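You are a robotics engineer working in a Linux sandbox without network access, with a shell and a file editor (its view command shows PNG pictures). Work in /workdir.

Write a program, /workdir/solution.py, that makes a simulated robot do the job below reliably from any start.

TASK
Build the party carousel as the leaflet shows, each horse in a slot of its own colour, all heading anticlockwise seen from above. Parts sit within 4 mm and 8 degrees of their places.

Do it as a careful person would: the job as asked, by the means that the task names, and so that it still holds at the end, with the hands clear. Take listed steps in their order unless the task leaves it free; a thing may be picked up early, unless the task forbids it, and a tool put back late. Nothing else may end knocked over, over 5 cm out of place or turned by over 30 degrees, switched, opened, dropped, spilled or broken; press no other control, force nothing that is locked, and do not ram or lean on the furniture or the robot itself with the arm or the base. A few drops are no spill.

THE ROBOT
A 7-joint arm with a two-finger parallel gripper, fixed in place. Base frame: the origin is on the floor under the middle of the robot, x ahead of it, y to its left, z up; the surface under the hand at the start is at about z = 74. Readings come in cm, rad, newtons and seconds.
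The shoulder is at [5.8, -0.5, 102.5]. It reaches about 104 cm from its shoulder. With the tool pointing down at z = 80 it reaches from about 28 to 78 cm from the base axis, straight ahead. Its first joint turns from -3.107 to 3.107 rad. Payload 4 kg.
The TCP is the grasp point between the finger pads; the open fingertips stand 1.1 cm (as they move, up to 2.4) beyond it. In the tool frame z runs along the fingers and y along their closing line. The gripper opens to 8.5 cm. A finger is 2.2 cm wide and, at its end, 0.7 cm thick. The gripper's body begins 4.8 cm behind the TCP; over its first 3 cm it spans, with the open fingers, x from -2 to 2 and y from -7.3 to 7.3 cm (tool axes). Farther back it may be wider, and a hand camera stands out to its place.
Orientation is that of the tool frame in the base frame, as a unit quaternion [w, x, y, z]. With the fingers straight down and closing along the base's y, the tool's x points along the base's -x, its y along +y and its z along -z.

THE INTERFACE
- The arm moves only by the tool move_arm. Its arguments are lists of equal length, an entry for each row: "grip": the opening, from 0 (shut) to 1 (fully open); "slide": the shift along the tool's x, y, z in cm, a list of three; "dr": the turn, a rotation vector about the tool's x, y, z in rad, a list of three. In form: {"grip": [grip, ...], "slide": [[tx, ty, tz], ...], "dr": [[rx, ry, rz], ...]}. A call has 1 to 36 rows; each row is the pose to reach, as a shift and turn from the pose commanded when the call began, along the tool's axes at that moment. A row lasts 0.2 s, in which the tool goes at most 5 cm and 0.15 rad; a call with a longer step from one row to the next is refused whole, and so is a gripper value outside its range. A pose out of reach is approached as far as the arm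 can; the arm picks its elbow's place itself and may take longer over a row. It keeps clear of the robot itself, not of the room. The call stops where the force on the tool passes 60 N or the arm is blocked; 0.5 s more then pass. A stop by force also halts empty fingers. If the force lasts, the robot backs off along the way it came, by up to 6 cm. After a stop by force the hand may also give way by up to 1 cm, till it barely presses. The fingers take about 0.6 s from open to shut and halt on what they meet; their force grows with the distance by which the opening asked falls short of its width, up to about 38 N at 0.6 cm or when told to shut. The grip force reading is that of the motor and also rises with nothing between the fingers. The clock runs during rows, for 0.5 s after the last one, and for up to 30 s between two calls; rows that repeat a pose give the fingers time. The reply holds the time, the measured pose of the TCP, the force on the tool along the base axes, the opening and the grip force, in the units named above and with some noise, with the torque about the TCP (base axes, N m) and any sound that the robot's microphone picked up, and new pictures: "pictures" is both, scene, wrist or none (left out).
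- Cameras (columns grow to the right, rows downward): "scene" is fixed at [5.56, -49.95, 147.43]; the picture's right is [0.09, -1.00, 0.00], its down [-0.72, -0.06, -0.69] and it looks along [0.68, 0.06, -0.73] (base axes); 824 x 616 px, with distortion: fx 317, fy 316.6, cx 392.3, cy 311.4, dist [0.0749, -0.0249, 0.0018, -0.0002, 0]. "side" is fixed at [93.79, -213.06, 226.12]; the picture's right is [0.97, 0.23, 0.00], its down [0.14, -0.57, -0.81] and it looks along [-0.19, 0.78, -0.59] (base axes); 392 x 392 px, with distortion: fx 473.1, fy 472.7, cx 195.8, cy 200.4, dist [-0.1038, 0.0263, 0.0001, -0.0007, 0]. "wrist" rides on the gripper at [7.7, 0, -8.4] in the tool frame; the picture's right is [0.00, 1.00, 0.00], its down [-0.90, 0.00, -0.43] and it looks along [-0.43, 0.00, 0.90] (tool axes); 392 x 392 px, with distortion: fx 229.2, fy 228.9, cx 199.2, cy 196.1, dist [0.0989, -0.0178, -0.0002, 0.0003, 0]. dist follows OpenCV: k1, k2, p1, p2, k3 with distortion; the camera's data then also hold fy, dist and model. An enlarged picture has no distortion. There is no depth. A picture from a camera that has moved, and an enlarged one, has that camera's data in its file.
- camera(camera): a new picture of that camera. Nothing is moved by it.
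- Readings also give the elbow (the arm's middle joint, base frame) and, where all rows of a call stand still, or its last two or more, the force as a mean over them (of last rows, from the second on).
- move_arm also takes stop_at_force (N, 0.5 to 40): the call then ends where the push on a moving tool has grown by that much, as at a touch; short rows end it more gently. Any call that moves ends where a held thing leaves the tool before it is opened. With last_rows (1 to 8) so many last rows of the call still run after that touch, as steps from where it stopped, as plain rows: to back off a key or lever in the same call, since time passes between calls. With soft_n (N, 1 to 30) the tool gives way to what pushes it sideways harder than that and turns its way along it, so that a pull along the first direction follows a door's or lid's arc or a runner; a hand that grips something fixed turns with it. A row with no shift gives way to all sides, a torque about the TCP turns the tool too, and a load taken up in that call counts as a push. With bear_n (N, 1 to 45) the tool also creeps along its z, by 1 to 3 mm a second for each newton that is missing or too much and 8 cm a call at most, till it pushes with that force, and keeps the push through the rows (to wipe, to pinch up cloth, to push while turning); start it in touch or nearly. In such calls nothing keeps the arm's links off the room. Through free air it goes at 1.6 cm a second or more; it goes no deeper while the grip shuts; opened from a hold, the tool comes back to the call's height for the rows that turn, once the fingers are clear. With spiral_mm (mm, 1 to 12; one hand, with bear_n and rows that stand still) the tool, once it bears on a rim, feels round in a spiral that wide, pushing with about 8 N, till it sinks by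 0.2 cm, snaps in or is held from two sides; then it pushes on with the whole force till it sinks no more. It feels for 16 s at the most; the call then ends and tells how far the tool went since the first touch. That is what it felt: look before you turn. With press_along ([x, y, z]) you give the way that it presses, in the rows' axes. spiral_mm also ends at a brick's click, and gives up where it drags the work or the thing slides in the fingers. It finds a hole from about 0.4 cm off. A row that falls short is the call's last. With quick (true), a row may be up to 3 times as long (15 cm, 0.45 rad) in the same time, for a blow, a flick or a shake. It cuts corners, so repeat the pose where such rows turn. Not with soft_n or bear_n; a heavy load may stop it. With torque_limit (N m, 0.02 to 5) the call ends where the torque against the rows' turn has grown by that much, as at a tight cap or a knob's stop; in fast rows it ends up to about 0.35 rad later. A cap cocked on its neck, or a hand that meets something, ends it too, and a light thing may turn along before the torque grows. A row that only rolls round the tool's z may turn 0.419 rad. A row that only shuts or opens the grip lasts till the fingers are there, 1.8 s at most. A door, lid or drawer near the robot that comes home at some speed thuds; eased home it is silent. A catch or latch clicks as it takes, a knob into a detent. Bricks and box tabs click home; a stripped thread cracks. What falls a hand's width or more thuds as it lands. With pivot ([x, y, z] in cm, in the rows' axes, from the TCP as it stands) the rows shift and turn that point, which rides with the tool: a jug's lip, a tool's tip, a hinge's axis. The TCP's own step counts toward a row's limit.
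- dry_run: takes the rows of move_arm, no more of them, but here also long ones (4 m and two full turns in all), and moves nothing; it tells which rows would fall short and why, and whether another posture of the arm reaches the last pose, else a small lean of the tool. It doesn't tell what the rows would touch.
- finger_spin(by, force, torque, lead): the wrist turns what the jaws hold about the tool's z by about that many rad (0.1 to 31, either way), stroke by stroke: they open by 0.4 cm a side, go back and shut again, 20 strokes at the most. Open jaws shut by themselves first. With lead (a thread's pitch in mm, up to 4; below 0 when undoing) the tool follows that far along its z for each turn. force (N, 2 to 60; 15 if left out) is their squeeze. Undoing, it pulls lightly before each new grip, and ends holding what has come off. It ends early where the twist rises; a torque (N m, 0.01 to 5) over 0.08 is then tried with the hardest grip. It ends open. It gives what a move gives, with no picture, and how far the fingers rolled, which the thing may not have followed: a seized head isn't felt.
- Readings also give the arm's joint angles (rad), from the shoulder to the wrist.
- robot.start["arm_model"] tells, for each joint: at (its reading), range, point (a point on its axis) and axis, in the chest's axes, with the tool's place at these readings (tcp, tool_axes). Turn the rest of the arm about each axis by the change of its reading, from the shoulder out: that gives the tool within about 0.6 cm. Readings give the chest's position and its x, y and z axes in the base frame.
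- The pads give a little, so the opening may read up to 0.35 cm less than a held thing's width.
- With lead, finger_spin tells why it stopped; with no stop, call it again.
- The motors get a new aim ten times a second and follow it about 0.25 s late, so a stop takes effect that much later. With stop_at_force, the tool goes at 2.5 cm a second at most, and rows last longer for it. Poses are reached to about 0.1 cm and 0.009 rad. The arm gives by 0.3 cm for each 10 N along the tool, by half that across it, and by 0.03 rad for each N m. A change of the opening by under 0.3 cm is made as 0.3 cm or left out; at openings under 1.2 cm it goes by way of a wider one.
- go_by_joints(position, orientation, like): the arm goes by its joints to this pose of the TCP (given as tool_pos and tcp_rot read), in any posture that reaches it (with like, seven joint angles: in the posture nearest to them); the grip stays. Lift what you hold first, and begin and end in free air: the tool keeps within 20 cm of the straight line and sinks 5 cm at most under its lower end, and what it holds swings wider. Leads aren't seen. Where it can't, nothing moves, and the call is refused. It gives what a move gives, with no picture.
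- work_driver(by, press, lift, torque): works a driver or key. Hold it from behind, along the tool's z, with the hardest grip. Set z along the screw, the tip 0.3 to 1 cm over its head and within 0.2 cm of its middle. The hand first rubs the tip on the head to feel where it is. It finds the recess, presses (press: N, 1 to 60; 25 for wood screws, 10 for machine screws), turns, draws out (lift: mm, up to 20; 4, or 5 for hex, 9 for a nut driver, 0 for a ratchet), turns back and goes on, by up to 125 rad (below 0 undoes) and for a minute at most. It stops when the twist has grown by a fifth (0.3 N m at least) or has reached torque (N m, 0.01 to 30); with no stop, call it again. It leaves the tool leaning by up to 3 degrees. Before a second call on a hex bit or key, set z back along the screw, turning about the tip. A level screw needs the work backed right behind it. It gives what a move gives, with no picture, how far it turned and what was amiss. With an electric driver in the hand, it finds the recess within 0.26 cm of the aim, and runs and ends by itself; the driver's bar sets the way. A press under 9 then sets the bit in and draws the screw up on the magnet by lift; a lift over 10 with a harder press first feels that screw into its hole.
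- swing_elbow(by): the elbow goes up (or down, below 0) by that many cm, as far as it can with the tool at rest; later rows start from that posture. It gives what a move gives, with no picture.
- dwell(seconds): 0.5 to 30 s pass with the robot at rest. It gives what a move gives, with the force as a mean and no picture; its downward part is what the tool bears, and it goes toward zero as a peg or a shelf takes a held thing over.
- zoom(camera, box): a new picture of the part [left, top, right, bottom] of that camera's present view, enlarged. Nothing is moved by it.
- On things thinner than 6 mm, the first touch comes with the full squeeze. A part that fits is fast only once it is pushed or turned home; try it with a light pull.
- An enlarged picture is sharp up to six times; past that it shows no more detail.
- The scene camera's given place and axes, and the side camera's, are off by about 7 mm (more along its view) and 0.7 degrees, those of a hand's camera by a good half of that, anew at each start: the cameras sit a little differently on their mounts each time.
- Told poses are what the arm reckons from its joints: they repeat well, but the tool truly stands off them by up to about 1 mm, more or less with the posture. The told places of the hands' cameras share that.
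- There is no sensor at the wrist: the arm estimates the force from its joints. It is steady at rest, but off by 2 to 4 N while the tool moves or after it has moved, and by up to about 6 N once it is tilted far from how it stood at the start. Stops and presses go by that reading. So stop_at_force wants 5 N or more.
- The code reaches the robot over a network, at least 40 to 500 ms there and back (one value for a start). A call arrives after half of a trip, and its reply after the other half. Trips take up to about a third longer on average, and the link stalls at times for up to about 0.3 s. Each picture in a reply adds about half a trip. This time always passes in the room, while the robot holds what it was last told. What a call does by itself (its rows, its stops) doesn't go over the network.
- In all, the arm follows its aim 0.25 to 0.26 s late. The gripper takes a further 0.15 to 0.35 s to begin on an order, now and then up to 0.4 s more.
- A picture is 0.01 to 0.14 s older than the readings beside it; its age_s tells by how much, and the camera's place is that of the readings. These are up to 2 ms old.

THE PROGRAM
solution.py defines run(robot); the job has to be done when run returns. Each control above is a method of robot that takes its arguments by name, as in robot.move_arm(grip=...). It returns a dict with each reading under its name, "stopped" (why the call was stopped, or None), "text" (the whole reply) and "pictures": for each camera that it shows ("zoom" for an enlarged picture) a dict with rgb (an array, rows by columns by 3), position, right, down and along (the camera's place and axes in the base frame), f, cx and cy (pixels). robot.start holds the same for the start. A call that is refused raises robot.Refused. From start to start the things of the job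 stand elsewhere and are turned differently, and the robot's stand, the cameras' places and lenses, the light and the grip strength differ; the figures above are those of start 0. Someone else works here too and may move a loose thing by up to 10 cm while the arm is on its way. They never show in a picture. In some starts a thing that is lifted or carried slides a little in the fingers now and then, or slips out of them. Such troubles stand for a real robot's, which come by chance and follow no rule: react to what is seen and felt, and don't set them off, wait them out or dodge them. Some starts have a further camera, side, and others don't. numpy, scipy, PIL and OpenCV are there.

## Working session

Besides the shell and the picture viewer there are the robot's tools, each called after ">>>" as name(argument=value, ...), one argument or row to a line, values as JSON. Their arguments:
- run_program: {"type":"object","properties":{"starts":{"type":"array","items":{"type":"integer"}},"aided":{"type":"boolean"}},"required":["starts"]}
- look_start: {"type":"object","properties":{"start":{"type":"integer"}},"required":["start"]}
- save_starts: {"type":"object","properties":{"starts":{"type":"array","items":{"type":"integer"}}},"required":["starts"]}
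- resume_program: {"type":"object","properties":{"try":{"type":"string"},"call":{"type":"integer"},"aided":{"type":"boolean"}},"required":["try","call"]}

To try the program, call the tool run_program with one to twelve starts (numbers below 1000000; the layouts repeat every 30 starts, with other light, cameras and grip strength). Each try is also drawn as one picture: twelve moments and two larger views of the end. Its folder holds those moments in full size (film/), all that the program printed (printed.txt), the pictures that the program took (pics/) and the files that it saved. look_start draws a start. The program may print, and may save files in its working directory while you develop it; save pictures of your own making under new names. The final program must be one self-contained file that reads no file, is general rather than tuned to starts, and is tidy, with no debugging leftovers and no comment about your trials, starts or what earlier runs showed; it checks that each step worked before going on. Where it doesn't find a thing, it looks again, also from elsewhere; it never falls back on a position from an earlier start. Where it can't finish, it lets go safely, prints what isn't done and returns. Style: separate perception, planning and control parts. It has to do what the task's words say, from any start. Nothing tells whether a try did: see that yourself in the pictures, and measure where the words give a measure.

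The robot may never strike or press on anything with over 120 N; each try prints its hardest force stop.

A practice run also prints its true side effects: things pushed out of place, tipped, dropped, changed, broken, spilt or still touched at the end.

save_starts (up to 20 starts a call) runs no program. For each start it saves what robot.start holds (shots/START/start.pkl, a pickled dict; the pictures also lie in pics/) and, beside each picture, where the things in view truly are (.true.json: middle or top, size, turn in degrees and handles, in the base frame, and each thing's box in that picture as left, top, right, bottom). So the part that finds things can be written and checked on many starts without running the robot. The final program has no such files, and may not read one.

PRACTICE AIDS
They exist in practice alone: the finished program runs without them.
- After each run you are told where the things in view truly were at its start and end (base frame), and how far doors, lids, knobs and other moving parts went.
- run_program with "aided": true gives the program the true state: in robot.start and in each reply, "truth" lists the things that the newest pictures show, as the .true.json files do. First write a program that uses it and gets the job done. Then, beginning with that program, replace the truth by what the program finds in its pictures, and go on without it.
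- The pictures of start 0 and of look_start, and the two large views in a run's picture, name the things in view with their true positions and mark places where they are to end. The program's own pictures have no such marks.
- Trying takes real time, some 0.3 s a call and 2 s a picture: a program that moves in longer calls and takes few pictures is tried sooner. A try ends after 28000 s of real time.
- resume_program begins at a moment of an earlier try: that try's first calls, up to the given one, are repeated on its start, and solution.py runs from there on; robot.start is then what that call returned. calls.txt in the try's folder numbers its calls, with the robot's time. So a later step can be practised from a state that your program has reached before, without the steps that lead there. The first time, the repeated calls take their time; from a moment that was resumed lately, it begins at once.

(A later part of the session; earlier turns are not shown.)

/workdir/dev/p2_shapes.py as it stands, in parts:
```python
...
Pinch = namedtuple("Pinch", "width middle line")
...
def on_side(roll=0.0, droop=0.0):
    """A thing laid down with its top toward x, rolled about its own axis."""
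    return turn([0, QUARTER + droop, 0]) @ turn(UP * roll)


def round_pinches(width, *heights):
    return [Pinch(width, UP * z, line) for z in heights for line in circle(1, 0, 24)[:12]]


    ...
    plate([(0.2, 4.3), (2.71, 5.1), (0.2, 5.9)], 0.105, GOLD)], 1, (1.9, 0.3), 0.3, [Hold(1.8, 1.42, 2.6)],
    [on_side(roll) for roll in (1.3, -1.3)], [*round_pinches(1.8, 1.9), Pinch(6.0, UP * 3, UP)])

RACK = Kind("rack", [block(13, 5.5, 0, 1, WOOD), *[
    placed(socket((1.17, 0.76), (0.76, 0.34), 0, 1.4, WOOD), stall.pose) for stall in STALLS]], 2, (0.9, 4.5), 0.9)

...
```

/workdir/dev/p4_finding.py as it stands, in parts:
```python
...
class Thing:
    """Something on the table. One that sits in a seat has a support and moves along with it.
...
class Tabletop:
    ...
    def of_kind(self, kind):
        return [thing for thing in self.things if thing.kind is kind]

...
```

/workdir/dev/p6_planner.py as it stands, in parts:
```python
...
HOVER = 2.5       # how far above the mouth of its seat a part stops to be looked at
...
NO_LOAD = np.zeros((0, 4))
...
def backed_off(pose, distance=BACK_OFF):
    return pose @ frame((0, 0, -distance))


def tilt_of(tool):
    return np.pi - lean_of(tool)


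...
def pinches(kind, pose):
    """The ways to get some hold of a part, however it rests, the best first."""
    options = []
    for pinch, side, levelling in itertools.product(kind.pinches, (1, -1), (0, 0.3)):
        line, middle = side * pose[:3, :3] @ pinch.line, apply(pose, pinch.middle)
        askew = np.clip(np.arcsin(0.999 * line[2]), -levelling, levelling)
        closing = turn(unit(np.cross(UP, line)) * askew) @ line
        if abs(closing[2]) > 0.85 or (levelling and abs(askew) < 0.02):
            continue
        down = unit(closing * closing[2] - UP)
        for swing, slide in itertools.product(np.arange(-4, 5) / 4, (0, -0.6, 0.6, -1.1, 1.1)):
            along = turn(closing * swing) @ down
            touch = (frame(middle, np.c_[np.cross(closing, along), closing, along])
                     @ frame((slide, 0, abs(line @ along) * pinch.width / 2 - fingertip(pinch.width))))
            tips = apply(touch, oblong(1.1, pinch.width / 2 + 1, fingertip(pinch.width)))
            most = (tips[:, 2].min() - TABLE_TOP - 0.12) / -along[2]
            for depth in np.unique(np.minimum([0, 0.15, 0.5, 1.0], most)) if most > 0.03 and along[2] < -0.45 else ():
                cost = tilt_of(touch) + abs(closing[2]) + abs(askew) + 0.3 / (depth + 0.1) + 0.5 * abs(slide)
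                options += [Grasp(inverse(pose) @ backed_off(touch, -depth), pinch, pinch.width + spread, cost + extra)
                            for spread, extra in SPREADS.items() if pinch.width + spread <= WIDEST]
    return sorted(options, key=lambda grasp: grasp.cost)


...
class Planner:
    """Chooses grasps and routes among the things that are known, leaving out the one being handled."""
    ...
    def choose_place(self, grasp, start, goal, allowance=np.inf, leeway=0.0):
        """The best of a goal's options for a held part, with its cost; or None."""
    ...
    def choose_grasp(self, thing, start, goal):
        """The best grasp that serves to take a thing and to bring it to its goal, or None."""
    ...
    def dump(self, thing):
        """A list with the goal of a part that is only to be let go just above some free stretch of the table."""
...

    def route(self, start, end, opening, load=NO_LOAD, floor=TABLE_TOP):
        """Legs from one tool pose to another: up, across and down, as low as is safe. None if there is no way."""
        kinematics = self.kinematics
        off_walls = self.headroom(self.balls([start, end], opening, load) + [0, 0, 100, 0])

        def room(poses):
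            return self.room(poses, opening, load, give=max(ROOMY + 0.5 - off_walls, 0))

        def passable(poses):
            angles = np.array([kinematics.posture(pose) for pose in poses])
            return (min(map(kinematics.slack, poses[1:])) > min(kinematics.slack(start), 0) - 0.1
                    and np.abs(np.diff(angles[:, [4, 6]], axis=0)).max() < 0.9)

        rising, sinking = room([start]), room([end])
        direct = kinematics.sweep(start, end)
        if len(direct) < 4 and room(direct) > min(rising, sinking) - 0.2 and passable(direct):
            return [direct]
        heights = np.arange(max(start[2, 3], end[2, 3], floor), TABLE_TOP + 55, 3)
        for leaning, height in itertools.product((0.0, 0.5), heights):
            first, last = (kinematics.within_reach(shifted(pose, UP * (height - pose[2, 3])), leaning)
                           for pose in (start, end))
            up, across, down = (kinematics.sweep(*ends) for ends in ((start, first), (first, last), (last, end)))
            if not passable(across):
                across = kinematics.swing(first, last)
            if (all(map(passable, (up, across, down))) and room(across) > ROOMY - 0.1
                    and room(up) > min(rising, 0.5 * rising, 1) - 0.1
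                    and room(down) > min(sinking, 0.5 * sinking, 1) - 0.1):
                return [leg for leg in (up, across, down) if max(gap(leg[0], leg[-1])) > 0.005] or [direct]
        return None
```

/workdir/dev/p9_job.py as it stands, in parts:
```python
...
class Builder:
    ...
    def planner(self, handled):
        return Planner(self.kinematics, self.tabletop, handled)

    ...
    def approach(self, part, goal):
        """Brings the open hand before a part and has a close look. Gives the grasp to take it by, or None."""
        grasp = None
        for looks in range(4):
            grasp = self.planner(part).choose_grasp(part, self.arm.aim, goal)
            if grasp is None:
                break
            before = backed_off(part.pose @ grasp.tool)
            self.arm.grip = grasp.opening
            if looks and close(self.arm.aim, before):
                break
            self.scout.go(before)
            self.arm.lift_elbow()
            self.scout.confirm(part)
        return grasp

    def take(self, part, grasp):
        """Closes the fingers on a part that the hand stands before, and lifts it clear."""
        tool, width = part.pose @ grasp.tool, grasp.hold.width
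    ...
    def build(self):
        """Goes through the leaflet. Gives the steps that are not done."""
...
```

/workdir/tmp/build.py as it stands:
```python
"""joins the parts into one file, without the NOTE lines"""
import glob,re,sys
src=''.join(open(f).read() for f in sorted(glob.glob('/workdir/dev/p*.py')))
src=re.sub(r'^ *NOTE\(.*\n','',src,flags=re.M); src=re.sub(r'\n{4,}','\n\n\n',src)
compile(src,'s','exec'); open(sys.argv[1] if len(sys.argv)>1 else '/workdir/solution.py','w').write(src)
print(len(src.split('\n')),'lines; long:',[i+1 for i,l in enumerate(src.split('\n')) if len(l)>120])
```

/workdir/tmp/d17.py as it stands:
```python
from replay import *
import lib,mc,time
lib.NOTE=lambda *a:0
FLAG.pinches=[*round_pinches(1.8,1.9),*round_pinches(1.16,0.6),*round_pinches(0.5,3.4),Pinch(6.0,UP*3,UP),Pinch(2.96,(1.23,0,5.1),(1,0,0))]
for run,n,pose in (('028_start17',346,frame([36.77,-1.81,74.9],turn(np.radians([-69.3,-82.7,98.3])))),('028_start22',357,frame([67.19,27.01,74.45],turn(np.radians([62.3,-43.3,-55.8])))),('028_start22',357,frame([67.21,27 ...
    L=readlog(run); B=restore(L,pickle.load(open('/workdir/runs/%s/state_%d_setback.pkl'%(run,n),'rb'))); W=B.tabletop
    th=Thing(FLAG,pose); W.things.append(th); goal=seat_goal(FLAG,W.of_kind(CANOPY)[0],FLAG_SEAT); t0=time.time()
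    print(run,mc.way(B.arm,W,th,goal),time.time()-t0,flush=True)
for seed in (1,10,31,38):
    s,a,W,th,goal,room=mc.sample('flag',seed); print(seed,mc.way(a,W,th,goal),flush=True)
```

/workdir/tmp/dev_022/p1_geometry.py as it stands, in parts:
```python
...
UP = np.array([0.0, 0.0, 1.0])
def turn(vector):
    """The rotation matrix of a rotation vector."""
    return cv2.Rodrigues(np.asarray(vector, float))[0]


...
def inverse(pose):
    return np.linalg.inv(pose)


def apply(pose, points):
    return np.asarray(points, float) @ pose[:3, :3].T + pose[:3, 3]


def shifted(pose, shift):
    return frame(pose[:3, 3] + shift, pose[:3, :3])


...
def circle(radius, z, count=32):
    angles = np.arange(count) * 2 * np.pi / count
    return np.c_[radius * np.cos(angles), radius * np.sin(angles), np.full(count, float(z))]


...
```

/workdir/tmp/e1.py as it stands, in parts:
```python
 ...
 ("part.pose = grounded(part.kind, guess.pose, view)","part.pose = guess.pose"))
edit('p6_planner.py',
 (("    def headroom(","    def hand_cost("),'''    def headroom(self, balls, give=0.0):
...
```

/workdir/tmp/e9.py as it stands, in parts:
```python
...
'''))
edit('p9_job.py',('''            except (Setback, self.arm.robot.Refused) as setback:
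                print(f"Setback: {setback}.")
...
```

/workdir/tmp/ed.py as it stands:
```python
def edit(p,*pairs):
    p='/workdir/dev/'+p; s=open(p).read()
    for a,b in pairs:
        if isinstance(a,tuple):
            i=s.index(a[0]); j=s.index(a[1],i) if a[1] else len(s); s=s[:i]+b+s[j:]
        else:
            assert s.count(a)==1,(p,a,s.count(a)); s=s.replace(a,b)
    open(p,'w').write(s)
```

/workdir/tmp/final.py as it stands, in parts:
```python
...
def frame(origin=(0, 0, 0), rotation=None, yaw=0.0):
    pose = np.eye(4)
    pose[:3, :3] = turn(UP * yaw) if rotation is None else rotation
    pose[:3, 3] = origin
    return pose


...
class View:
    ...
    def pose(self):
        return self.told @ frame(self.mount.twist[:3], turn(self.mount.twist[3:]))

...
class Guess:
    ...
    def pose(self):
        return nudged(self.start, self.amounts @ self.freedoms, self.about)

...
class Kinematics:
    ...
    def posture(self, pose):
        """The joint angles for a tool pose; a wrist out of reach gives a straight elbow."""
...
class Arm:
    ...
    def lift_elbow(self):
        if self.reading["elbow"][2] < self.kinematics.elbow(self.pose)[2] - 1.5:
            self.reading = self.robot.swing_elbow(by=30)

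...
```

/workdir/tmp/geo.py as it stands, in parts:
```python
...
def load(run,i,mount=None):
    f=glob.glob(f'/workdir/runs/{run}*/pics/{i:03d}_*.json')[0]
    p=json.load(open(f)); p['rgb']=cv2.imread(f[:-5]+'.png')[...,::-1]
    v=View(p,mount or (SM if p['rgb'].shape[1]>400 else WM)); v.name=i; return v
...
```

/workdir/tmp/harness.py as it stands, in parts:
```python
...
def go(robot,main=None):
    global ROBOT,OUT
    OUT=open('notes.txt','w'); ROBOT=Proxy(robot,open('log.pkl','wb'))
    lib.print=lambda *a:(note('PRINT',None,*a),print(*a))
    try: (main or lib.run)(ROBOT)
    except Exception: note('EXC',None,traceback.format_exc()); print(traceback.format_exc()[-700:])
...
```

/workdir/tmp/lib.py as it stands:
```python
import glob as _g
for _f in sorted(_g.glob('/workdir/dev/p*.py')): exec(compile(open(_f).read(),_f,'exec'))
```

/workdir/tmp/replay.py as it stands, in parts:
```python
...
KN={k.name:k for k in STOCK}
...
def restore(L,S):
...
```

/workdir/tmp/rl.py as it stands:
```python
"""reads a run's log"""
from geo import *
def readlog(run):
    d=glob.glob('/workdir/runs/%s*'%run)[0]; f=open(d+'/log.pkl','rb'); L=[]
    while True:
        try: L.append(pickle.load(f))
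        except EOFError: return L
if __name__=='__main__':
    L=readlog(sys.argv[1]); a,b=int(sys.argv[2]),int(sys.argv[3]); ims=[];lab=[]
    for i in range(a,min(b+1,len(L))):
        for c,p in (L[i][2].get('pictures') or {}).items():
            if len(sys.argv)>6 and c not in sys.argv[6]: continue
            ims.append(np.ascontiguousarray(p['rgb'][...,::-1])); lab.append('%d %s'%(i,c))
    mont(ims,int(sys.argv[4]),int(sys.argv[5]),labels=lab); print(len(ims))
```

```bash
cd /workdir && python3 - <<'EOF'
import sys; sys.path.insert(0,'tmp')
from ed import edit
edit('p2_shapes.py',
('''    [on_side(roll) for roll in (1.3, -1.3)], [*round_pinches(1.8, 1.9), Pinch(6.0, UP * 3, UP)])
''','''    [on_side(roll) for roll in (1.3, -1.3)],
    [*round_pinches(1.8, 1.9), *round_pinches(1.16, 0.6), *round_pinches(0.5, 3.4), Pinch(6.0, UP * 3, UP),
     Pinch(2.96, (1.23, 0, 5.1), (1, 0, 0))])
'''))
edit('p6_planner.py',('np.arange(-4, 5) / 4, (0, -0.6','np.arange(-7, 8) / 7, (0, -0.6'))
EOF
python3 tmp/d17.py
```

```text
028_start17 pinch0.5 27.67836618423462
028_start22 pinch1.8 20.43811798095703
028_start22 pinch1.8 22.11797332763672
1 NONE
10 pinch1.2
31 pinch3.0
38 pinch0.5
```

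```bash
cd /workdir && ls -t tmp/*.py | head -30; grep -l "state_" tmp/*.py; sed -n 344,349p runs/028_start17/calls.txt | cut -c1-150; sed -n 355,360p runs/028_start22/calls.txt | cut -c1-150
```

```text
tmp/d22.py
tmp/d17.py
tmp/mc.py
tmp/d25.py
tmp/n.py
tmp/t1.py
tmp/e9.py
tmp/fallback_027.py
tmp/final.py
tmp/sv2.py
tmp/sv.py
tmp/fl2.py
tmp/fl1.py
tmp/m2.py
tmp/unused.py
tmp/d8.py
tmp/d7.py
tmp/d6.py
tmp/d5.py
tmp/d4.py
tmp/e3.py
tmp/s7.py
tmp/d3.py
tmp/e2.py
tmp/d2.py
tmp/d1.py
tmp/nw.py
tmp/e1.py
tmp/rp3.py
tmp/m1.py
tmp/d1.py
tmp/d17.py
tmp/d22.py
tmp/d25.py
tmp/harness.py
tmp/rp3.py
344 624.4 s move_arm
345 628.2 s move_arm
346 630.1 s move_arm
347 632.8 s move_arm
348 633.0 s camera
349 637.0 s move_arm
355 564.9 s move_arm
356 568.3 s move_arm
357 570.0 s move_arm
358 575.2 s move_arm
359 575.3 s camera
360 579.2 s move_arm
```

```bash
cd /workdir && cat > tmp/resume.py <<'EOF'
"""practice only: goes on from a dumped state"""
import harness,lib
from replay import *
def from_state(run,n,lost):
    def main(robot):
        L=readlog(run); S=pickle.load(open('/workdir/runs/%s/state_%d_setback.pkl'%(run,n),'rb')); B=restore(L,S); W=B.tabletop
        B.arm.robot=B.cameras.robot=robot; B.arm.reading=dict(B.arm.reading); robot.n=n
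        for t,h in zip(W.things,S['handled']): t.handled=h
        B.fitted={k:W.things[i] for k,i in S['fitted'].items() if i is not None}
        W.lost=[Thing(KN[k],frame(p),handled=True) for k,p in lost]
        B.scout.survey=lambda:None
        print(B.build())
    return main
EOF
cat > solution.py <<'EOF'
import sys; sys.path.insert(0,'/workdir/tmp')
import harness, resume
def run(robot):
    x=robot.start['tool_pos'][0]
    harness.go(robot, resume.from_state('028_start17',346,[('flag',(45.5,-2,101))]) if x<55 else resume.from_state('028_start22',357,[('flag',(63.8,25,101))]))
EOF
```

```text
(no output)
```

>>> resume_program(
  try="028_start17",
  call=346,
  aided=true,
)

```text
start 17: the program ran to its end; ended at 821 s after 51 calls; force stops 0; side effects: none; picture: runs/029_start17/film.png
truly, at the start (base frame, cm): carousel base middle [43.1, -14.5, 75.8], turned -89.0 degrees; pink horse middle [40.6, 12.1, 79.6], turned -84.0 degrees; blue horse middle [33.4, 20.4, 79.6], turned -84.0 degrees; green horse middle [35.1, 2.5, 79.6], turned -84.0 degrees; pink horse middle [41.5, 3.1, 79.6], turned -84.0 degrees; blue horse middle [39.8, 21.1, 79.6], turned -84.0 degrees; green horse middle [34.3, 11.5, 79.6], turned -84.0 degrees; striped column middle [55.4, -16.9, 75.8], turned -5.0 degrees; carousel deck middle [39.1, -45.1, 74.9], turned -38.0 degrees; favour jar middle [51.4, 25.8, 76.1], turned -41.0 degrees; favour jar middle [66.5, 23.0, 76.1], turned 123.0 degrees; favour jar middle [58.1, 20.9, 76.1], turned 108.0 degrees; favour jar middle [59.1, 31.6, 76.1], turned -106.0 degrees; upper post middle [69.6, -24.5, 77.4], turned 98.0 degrees; striped canopy middle [53.0, 5.5, 76.2], turned -90.0 degrees; carousel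 flag middle [47.7, -0.6, 74.6], turned 23.0 degrees
truly, at the end (base frame, cm): carousel base middle [43.1, -14.5, 75.8], turned -89.0 degrees; pink horse middle [43.3, -21.9, 80.4], turned 1.0 degrees; blue horse middle [36.6, -11.0, 80.4], turned -119.0 degrees; green horse middle [36.8, -18.4, 80.4], turned -59.0 degrees; pink horse middle [42.9, -7.1, 80.4], turned -179.0 degrees; carousel deck middle [43.1, -14.5, 86.8], turned 1.0 degrees; favour jar middle [38.6, -10.1, 88.4], turned -37.0 degrees; favour jar middle [47.6, -10.0, 88.4], turned 94.0 degrees; favour jar middle [47.6, -19.1, 88.4], turned 63.0 degrees; favour jar middle [38.5, -19.0, 88.4], turned -162.0 degrees; striped canopy middle [43.2, -14.6, 94.2], turned -134.0 degrees; carousel flag middle [33.9, -2.3, 74.7], turned 115.0 degrees
Setback: the fingers did not close properly on the flag.
Setback: no clear way for the hand.
Setback: no clear way for the hand.
Setback: no clear way for the hand.
Setback: no clear way for the hand.
Setback: no clear way for the hand.
Setback: no clear way for the hand.
Setback: no clear way for the hand.
Setback: no clear way for the hand.
Setback: no clear way for the hand.
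Setback: no clear way for the hand.
Setback: no clear way for the hand.
Giving up: too many setbacks in one step.
[(<lib.Kind object at 0x7f862e9ffa50>, <lib.Kind object at 0x7f862e9ff850>, Seat(pose=array([[1. , 0. , 0. , 0. ],
       [0. , 1. , 0. , 0. ],
       [0. , 0. , 1. , 3.2],
       [0. , 0. , 0. , 1. ]]), turns=0, depth=1.2))]
```

>>> resume_program(
  try="028_start22",
  call=357,
  aided=true,
)

```text
start 22: the program ran to its end; ended at 1768 s after 324 calls; force stops 0; side effects: none; picture: runs/030_start22/film.png
truly, at the start (base frame, cm): carousel base middle [54.9, 18.4, 75.8], turned -45.0 degrees; pink horse middle [34.1, 38.2, 79.6], turned -45.0 degrees; blue horse middle [23.2, 39.9, 79.6], turned -45.0 degrees; green horse middle [36.1, 27.3, 79.6], turned -45.0 degrees; pink horse middle [40.5, 31.8, 79.6], turned -45.0 degrees; blue horse middle [27.7, 44.5, 79.6], turned -45.0 degrees; green horse middle [29.6, 33.6, 79.6], turned -45.0 degrees; striped column middle [64.0, 35.8, 81.0], turned -58.0 degrees; carousel deck middle [72.0, -3.9, 74.9], turned -166.0 degrees; favour jar middle [35.2, 56.5, 76.1], turned -37.0 degrees; favour jar middle [38.7, 63.5, 76.1], turned -26.0 degrees; favour jar middle [16.4, 45.2, 76.1], turned -1.0 degrees; favour jar middle [43.8, 55.1, 76.1], turned 158.0 degrees; upper post middle [93.4, 13.9, 77.4], turned 38.0 degrees; striped canopy middle [48.8, 42.3, 76.2], turned -28.0 degrees; carousel flag middle [72.3, 29.7, 77.0], turned 14.0 degrees
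truly, at the end (base frame, cm): carousel base middle [54.9, 18.4, 75.8], turned -45.0 degrees; pink horse middle [60.2, 13.2, 80.4], turned 45.0 degrees; blue horse middle [47.8, 16.4, 80.4], turned -75.0 degrees; green horse middle [53.0, 11.3, 80.4], turned -15.0 degrees; pink horse middle [49.7, 23.6, 80.4], turned -135.0 degrees; blue horse middle [62.1, 20.3, 80.4], turned 105.0 degrees; green horse middle [56.8, 25.5, 80.4], turned 165.0 degrees; striped column middle [54.9, 18.4, 82.8], turned -45.0 degrees; carousel deck middle [55.0, 18.4, 86.8], turned -135.0 degrees; favour jar middle [55.1, 12.0, 88.4], turned -82.0 degrees; favour jar middle [61.4, 18.4, 88.4], turned -71.0 degrees; favour jar middle [55.0, 24.8, 88.4], turned -45.0 degrees; favour jar middle [48.7, 18.4, 88.4], turned 179.0 degrees; upper post middle [54.9, 18.5, 91.2], turned -45.0 degrees; striped canopy middle [54.9, 18.5, 94.2], turned -44.0 degrees; carousel flag middle [65.1, 24.8, 75.4], turned -67.0 degrees
Setback: no flag can be taken.
Setback: no clear way for the flag.
Setback: no clear way for the flag.
Setback: no clear way for the flag.
Setback: no flag can be taken.
Setback: no clear way for the flag.
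Setback: no flag can be taken.
Setback: no flag can be taken.
Setback: no clear way for the flag.
Setback: no clear way for the flag.
Setback: no flag can be taken.
Setback: no clear way for the flag.
Giving up: too many setbacks in one step.
[(<lib.Kind object at 0x7f54d99fba50>, <lib.Kind object at 0x7f54d99fb850>, Seat(pose=array([[1. , 0. , 0. , 0. ],
       [0. , 1. , 0. , 0. ],
       [0. , 0. , 1. , 3.2],
       [0. , 0. , 0. , 1. ]]), turns=0, depth=1.2))]
```

```bash
cd /workdir && cut -c1-210 runs/029_start17/notes.txt | head -24; echo; cut -c1-210 runs/030_start22/notes.txt | head -34; ls runs/029_start17/*.pkl runs/030_start22/*.pkl
```

```text
#346 t630 c1 stock 
#356 t646 c2 jar jar <0.71 n193 [ 0.1  -0.06  0.    0.    0.    0.  ]>
#356 t646 c2 jar jar <0.78 n121 [-0.14 -0.    0.    0.    0.    0.  ]>
#356 t646 c2 jar jar <0.66 n132 [ 0. -0. -0.  0.  0.  0.]>
#356 t646 c2 jar jar <0.75 n160 [0.01 0.1  0.   0.   0.   0.  ]>
#356 t646 c13 lead flag 0.77 [36.78 -1.83 74.94][-70.4 -81.4  99.3]
#366 t674 c19 stray flag 0.78 [36.78 -1.8  74.91][-70.1 -81.7  99.5]
#366 t674 c19 found flag [36.78 -1.8  74.9 ][-69.4 -82.7  98.2]
#368 t711 c43 inspect flag <0.86 n125 [-0.11 -0.03  0.    0.    0.   -0.09]> 90.01
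#371 t723 c52 last flag <0.82 n135 [-0.02  0.01  0.    0.    0.   -0.1 ]>
#374 t730 c52 grip flag 0.00 [36.66 -1.83 74.9 ][-69.5 -82.5  98.1] [33.08 -2.77 77.34][159.4  34.2  -6.5]
#376 t734 c52 PRINT  Setback: the fingers did not close properly on the flag.
#386 t752 c53 jar jar <0.71 n185 [ 0.12 -0.06  0.    0.    0.    0.  ]>
#386 t752 c53 jar jar <0.76 n102 [-0.15 -0.11  0.    0.    0.    0.  ]>
#386 t752 c53 jar jar <0.86 n106 [-0.01 -0.   -0.    0.    0.    0.  ]>
#386 t752 c53 jar jar <0.68 n191 [-0.   0.1  0.   0.   0.   0. ]>
#386 t752 c61 lead flag 0.81 [37.04 -1.83 74.95][-65.3 -83.4  94.7]
#396 t778 c68 stray flag 0.81 [37.06 -1.8  74.91][-65.  -83.3  95. ]
#396 t778 c68 found flag [37.06 -1.8  74.9 ][-69.7 -82.1  97.7]
#396 t778 c93 PRINT  Setback: no clear way for the hand.
#396 t778 c118 PRINT  Setback: no clear way for the hand.
#396 t778 c144 PRINT  Setback: no clear way for the hand.
#396 t778 c168 PRINT  Setback: no clear way for the hand.
#396 t778 c193 PRINT  Setback: no clear way for the hand.

#357 t570 c1 stock 
#367 t588 c2 jar jar <0.75 n117 [0.15 0.02 0.   0.   0.   0.  ]>
#367 t588 c2 jar jar <0.73 n146 [-0.01 -0.07  0.    0.    0.    0.  ]>
#367 t588 c2 jar jar <0.74 n65 [ 0.04 -0.07  0.    0.    0.    0.  ]>
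#367 t588 c2 jar jar <0.75 n235 [ 0.06 -0.1   0.    0.    0.    0.  ]>
#367 t588 c13 lead flag 0.80 [67.18 27.01 74.42][ 63.8 -40.8 -59.2]
#377 t616 c21 stray flag 0.76 [67.18 27.06 74.55][ 78.2 -30.5 -72.7]
#377 t616 c21 found flag [67.18 27.06 74.55][ 78.2 -30.5 -72.7]
#377 t616 c48 PRINT  Setback: no flag can be taken.
#387 t661 c48 jar jar <0.69 n118 [0.13 0.01 0.   0.   0.   0.  ]>
#387 t661 c48 jar jar <0.69 n150 [-0.03 -0.09  0.    0.    0.    0.  ]>
#387 t661 c48 jar jar <0.74 n63 [-0.02 -0.05  0.    0.    0.    0.  ]>
#387 t661 c48 jar jar <0.76 n238 [ 0.06 -0.1   0.    0.    0.    0.  ]>
#387 t661 c59 lead flag 0.78 [67.18 27.01 74.42][ 63.2 -41.9 -57.8]
#397 t688 c66 stray flag 0.74 [67.19 27.01 74.43][ 63.3 -42.1 -57.5]
#397 t688 c66 found flag [67.19 27.01 74.43][ 63.3 -42.1 -57.5]
#399 t722 c87 inspect flag <0.77 n114 [-0.01 -0.08  0.    0.    0.    1.3 ]> 72.23
#402 t734 c96 last flag <0.70 n122 [-0.    0.02  0.    0.    0.   -1.13]>
#404 t738 c96 grip flag 1.76 [67.18 26.96 74.43][ 63.3 -42.  -57.4] [66.52 27.4  77.11][159.6  37.9  -6.4]
#405 t741 c96 detour flag True None 1.76 0.29
#405 t741 c97 PRINT  Setback: no clear way for the flag.
#418 t765 c98 jar jar <0.52 n112 [ 0.1 -0.  -0.   0.   0.   0. ]>
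#418 t765 c98 jar jar <0.74 n168 [ 0.03 -0.02  0.    0.    0.    0.  ]>
#418 t765 c98 jar jar <0.73 n68 [ 0.   -0.05  0.    0.    0.    0.  ]>
#418 t765 c98 jar jar <0.79 n252 [ 0.06 -0.1   0.    0.    0.    0.  ]>
#418 t765 c109 lead flag 0.78 [67.27 26.95 74.43][ 63.1 -42.5 -57.5]
#428 t795 c118 stray flag 0.78 [67.28 26.95 74.42][ 71.  -34.  -71.2]
#428 t795 c118 found flag [67.28 26.95 74.42][ 71.  -34.  -71.2]
#430 t832 c142 inspect flag <0.77 n86 [-0.1  -0.1   0.    0.    0.   -0.32]> 72.69
#433 t849 c157 last flag <0.63 n94 [0.   0.04 0.   0.   0.   0.  ]>
#435 t854 c157 grip flag 1.76 [67.19 26.88 74.42][ 70.9 -34.2 -71.4] [66.11 27.1  77.28][161.   36.6  -7.1]
#436 t856 c157 detour flag True None 1.76 0.27
#436 t856 c158 PRINT  Setback: no clear way for the flag.
#437 t859 c158 STOP  stopped in row 9: the force on the tool changed by as much as was asked; the commanded pos [-0.1  1.4  1.1]
runs/029_start17/log.pkl
runs/029_start17/state_376_setback.pkl
runs/029_start17/state_396_setback.pkl
runs/030_start22/log.pkl
runs/030_start22/state_377_setback.pkl
runs/030_start22/state_405_setback.pkl
runs/030_start22/state_436_setback.pkl
runs/030_start22/state_467_setback.pkl
runs/030_start22/state_493_setback.pkl
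runs/030_start22/state_521_setback.pkl
runs/030_start22/state_544_setback.pkl
runs/030_start22/state_567_setback.pkl
runs/030_start22/state_595_setback.pkl
runs/030_start22/state_626_setback.pkl
runs/030_start22/state_649_setback.pkl
runs/030_start22/state_677_setback.pkl
```

```bash
cd /workdir && python3 - <<'EOF'
import sys; sys.path.insert(0,'tmp')
from ed import edit
edit('p6_planner.py',
('''    def route(self, start, end, opening, load=NO_LOAD, floor=TABLE_TOP):
        """Legs from one tool pose to another: up, across and down, as low as is safe. None if there is no way."""
''','''    def exits(self, pose, opening, load):
        """Straight ways out from a tool pose in a tight place, those with the most room above their ends first."""
        shifts = [-8 * pose[:3, 2], *circle(5, 0, 12), *circle(4, 4, 12), *circle(2, 0.5, 12)]
        ways = [[shifted(pose, shift * share) for share in np.linspace(0, 1, 9)] for shift in shifts]
        room, slack = self.room([pose], opening, load), self.kinematics.slack(pose)
        ways = [way for way in ways if self.kinematics.slack(way[-1]) > min(slack, 0) - 0.05
                and self.room(way, opening, load) > min(room, 0.5 * room, 1) - 0.1]
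        ways.sort(key=lambda way: -self.room([shifted(way[-1], UP * rise) for rise in range(0, 21, 2)], opening, load))
        return ways[:4]

    def route(self, start, end, opening, load=NO_LOAD, floor=TABLE_TOP):
        """Legs from one tool pose to another, if need be with a sidestep at either end. None if there is no way."""
        legs = self.arch(start, end, opening, load, floor)
        if legs:
            return legs
        for out, back in itertools.product(*([[pose], *self.exits(pose, opening, load)] for pose in (start, end))):
            legs = self.arch(out[-1], back[-1], opening, load, floor)
            if legs:
                return [leg for leg in (out, *legs, back[::-1]) if len(leg) > 1]
        return None

    def arch(self, start, end, opening, load, floor):
        """Legs from one tool pose to another: up, across and down, as low as is safe. None if there is no way."""
'''))
edit('p9_job.py',
('''            self.scout.go(before)
            self.arm.lift_elbow()
''','''            try:
                self.scout.go(before)
            except Setback:
                part.shunned.append(before)
                raise
            self.arm.lift_elbow()
'''))
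EOF
grep -n "def circle" -A4 dev/p1_geometry.py
cat > tmp/d29.py <<'EOF'
from replay import *
import lib,mc,time
lib.NOTE=lambda *a:0
L=readlog('028_start17'); S=pickle.load(open('/workdir/runs/029_start17/state_396_setback.pkl','rb')); B=restore(L,S); W=B.tabletop; K=B.kinematics
th=W.of_kind(FLAG)[0]; P=Planner(K,W,th); th.shunned=[frame([33,-2.8,77.3],turn(np.radians([159.4,34.2,-6.5])))]
g=P.choose_grasp(th,B.arm.aim,P.dump(th)[0]); end=backed_off(th.pose@g.tool); print(g.hold,g.opening,tilt_of(end),K.posture(end).round(2),K.posture(B.arm.aim).round(2))
P=Planner(K,W); print([round(P.room([shifted(end,UP*r)],g.opening),2) for r in range(0,20,2)],[round(K.slack(shifted(end,UP*r)),2) for r in range(0,20,2)])
t0=time.time(); r=P.route(B.arm.aim,end,g.opening,floor=93); print(r and [(len(l),l[-1][:3,3].round(1),round(P.room(l,g.opening),2)) for l in r],time.time()-t0)
L=readlog('028_start22')
for n in (405,436,467):
    S=pickle.load(open('/workdir/runs/030_start22/state_%d_setback.pkl'%n,'rb')); S['grasp']=(S['grasp'][0],(S['grasp'][1][0],0,0),S['grasp'][2]); B=restore(L,S); W=B.tabletop; K=B.kinematics
    P=B.planner(B.held); ch=P.choose_place(B.grasp,B.arm.aim,P.dump(B.held)[0]); skin=apply(inverse(B.grasp.tool),FLAG.skin); load=np.c_[skin,np.full(len(skin),.2)][::len(skin)//300+1]
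    t0=time.time(); r=P.route(B.arm.aim,shifted(ch[0],UP*HOVER)@B.grasp.tool,1.76,load); print(B.arm.aim[:3,3].round(1),r and [(len(l),l[-1][:3,3].round(1),round(P.room(l,1.76,load),2)) for l in r],time.time()-t0)
EOF
python3 tmp/d29.py
```

```text
107:def circle(radius, z, count=32):
108-    angles = np.arange(count) * 2 * np.pi / count
109-    return np.c_[radius * np.cos(angles), radius * np.sin(angles), np.full(count, float(z))]
110-
111-
Pinch(width=0.5, middle=array([0. , 0. , 3.4]), line=array([1., 0., 0.])) 1.1 0.3052619714352969 [0.3  0.38 0.   2.3  0.5  0.63 2.83] [ 0.06 -0.01  0.    2.39 -0.    0.76  2.61]
[np.float64(2.5), np.float64(2.5), np.float64(2.5), np.float64(2.5), np.float64(2.5), np.float64(2.5), np.float64(2.5), np.float64(2.5), np.float64(2.5), np.float64(2.5)] [np.float64(0.02), np.float64(-0.04), np.float64(-0.09), np.float64(-0.13), np.float64(-0.17), np.float64(-0.2), np.float64(-0.23), np.float64(-0.25), np.float64(-0.28), np.float64(-0.28)]
[(2, array([27.3,  1.3, 93. ]), np.float64(2.5)), (6, array([33.6,  4.4, 93. ]), np.float64(2.5)), (4, array([33.6,  4.4, 84. ]), np.float64(2.5)), (9, array([33.6, -0.6, 84. ]), np.float64(2.5))] 1.2099964618682861
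[66.5 27.5 79.1] [(9, array([67.5, 29.2, 79.6]), np.float64(1.47)), (2, array([67.5, 29.2, 80.9]), np.float64(2.17)), (8, array([51.5, 42.5, 80.9]), np.float64(2.5))] 2.408304214477539
[66.1 27.2 79.3] [(9, array([67.8, 28.2, 79.8]), np.float64(1.02)), (2, array([67.8, 28.2, 80.8]), np.float64(2.0)), (9, array([50.7, 42.6, 80.8]), np.float64(2.5))] 2.463770866394043
[66.1 27.1 79.3] [(9, array([67.8, 28.1, 79.8]), np.float64(1.05)), (2, array([67.8, 28.1, 80.8]), np.float64(2.0)), (9, array([50.7, 42.6, 80.8]), np.float64(2.5))] 2.506378412246704
```

>>> resume_program(
  try="028_start22",
  call=357,
  aided=true,
)

```text
start 22: the program ran to its end; ended at 858 s after 96 calls; force stops 0; side effects: none; picture: runs/031_start22/film.png
truly, at the start (base frame, cm): carousel base middle [54.9, 18.4, 75.8], turned -45.0 degrees; pink horse middle [34.1, 38.2, 79.6], turned -45.0 degrees; blue horse middle [23.2, 39.9, 79.6], turned -45.0 degrees; green horse middle [36.1, 27.3, 79.6], turned -45.0 degrees; pink horse middle [40.5, 31.8, 79.6], turned -45.0 degrees; blue horse middle [27.7, 44.5, 79.6], turned -45.0 degrees; green horse middle [29.6, 33.6, 79.6], turned -45.0 degrees; striped column middle [64.0, 35.8, 81.0], turned -58.0 degrees; carousel deck middle [72.0, -3.9, 74.9], turned -166.0 degrees; favour jar middle [35.2, 56.5, 76.1], turned -37.0 degrees; favour jar middle [38.7, 63.5, 76.1], turned -26.0 degrees; favour jar middle [16.4, 45.2, 76.1], turned -1.0 degrees; favour jar middle [43.8, 55.1, 76.1], turned 158.0 degrees; upper post middle [93.4, 13.9, 77.4], turned 38.0 degrees; striped canopy middle [48.8, 42.3, 76.2], turned -28.0 degrees; carousel flag middle [72.3, 29.7, 77.0], turned 14.0 degrees
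truly, at the end (base frame, cm): carousel base middle [54.9, 18.4, 75.8], turned -45.0 degrees; pink horse middle [60.2, 13.2, 80.4], turned 45.0 degrees; pink horse middle [49.7, 23.6, 80.4], turned -135.0 degrees; blue horse middle [62.1, 20.3, 80.4], turned 105.0 degrees; green horse middle [56.8, 25.5, 80.4], turned 165.0 degrees; striped column middle [54.9, 18.4, 82.8], turned -45.0 degrees; carousel deck middle [55.0, 18.4, 86.8], turned -135.0 degrees; favour jar middle [55.1, 12.0, 88.4], turned -82.0 degrees; favour jar middle [61.4, 18.4, 88.4], turned -71.0 degrees; favour jar middle [55.0, 24.8, 88.4], turned -45.0 degrees; favour jar middle [48.7, 18.4, 88.4], turned 179.0 degrees; striped canopy middle [54.9, 18.5, 94.2], turned -44.0 degrees; carousel flag middle [54.3, 19.1, 98.2], turned 136.0 degrees
Setback: no flag can be taken.
Setback: the flag first had to be put where it can be taken.
[]
```

>>> resume_program(
  try="028_start17",
  call=346,
  aided=true,
)

```text
start 17: the program ran to its end; ended at 990 s after 135 calls; force stops 0; side effects: none; picture: runs/032_start17/film.png
truly, at the start (base frame, cm): carousel base middle [43.1, -14.5, 75.8], turned -89.0 degrees; pink horse middle [40.6, 12.1, 79.6], turned -84.0 degrees; blue horse middle [33.4, 20.4, 79.6], turned -84.0 degrees; green horse middle [35.1, 2.5, 79.6], turned -84.0 degrees; pink horse middle [41.5, 3.1, 79.6], turned -84.0 degrees; blue horse middle [39.8, 21.1, 79.6], turned -84.0 degrees; green horse middle [34.3, 11.5, 79.6], turned -84.0 degrees; striped column middle [55.4, -16.9, 75.8], turned -5.0 degrees; carousel deck middle [39.1, -45.1, 74.9], turned -38.0 degrees; favour jar middle [51.4, 25.8, 76.1], turned -41.0 degrees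; favour jar middle [66.5, 23.0, 76.1], turned 123.0 degrees; favour jar middle [58.1, 20.9, 76.1], turned 108.0 degrees; favour jar middle [59.1, 31.6, 76.1], turned -106.0 degrees; upper post middle [69.6, -24.5, 77.4], turned 98.0 degrees; striped canopy middle [53.0, 5.5, 76.2], turned -90.0 degrees; carousel flag middle [47.7, -0.6, 74.6], turned 23.0 degrees
truly, at the end (base frame, cm): carousel base middle [43.1, -14.5, 75.8], turned -89.0 degrees; pink horse middle [43.3, -21.9, 80.4], turned 1.0 degrees; blue horse middle [36.6, -11.0, 80.4], turned -119.0 degrees; green horse middle [36.8, -18.4, 80.4], turned -59.0 degrees; carousel deck middle [43.1, -14.5, 86.8], turned 1.0 degrees; favour jar middle [38.6, -10.1, 88.4], turned -37.0 degrees; favour jar middle [47.6, -10.0, 88.4], turned 94.0 degrees; favour jar middle [47.6, -19.1, 88.4], turned 63.0 degrees; favour jar middle [38.5, -19.0, 88.4], turned -162.0 degrees; striped canopy middle [43.2, -14.6, 94.2], turned -134.0 degrees; carousel flag middle [43.2, -15.5, 98.2], turned -90.0 degrees
Setback: the fingers did not close properly on the flag.
Setback: the flag first had to be put where it can be taken.
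[]
```

```bash
cd /workdir && python3 tmp/build.py && python3 tmp/build.py tmp/final.py && python3 tmp/unused.py; grep -c NOTE solution.py; wc -l solution.py; python3 -c "import solution" && cp solution.py tmp/fallback_033.py
```

```text
2360 lines; long: []
2360 lines; long: []
unused def run 2354
0
2359 solution.py
```

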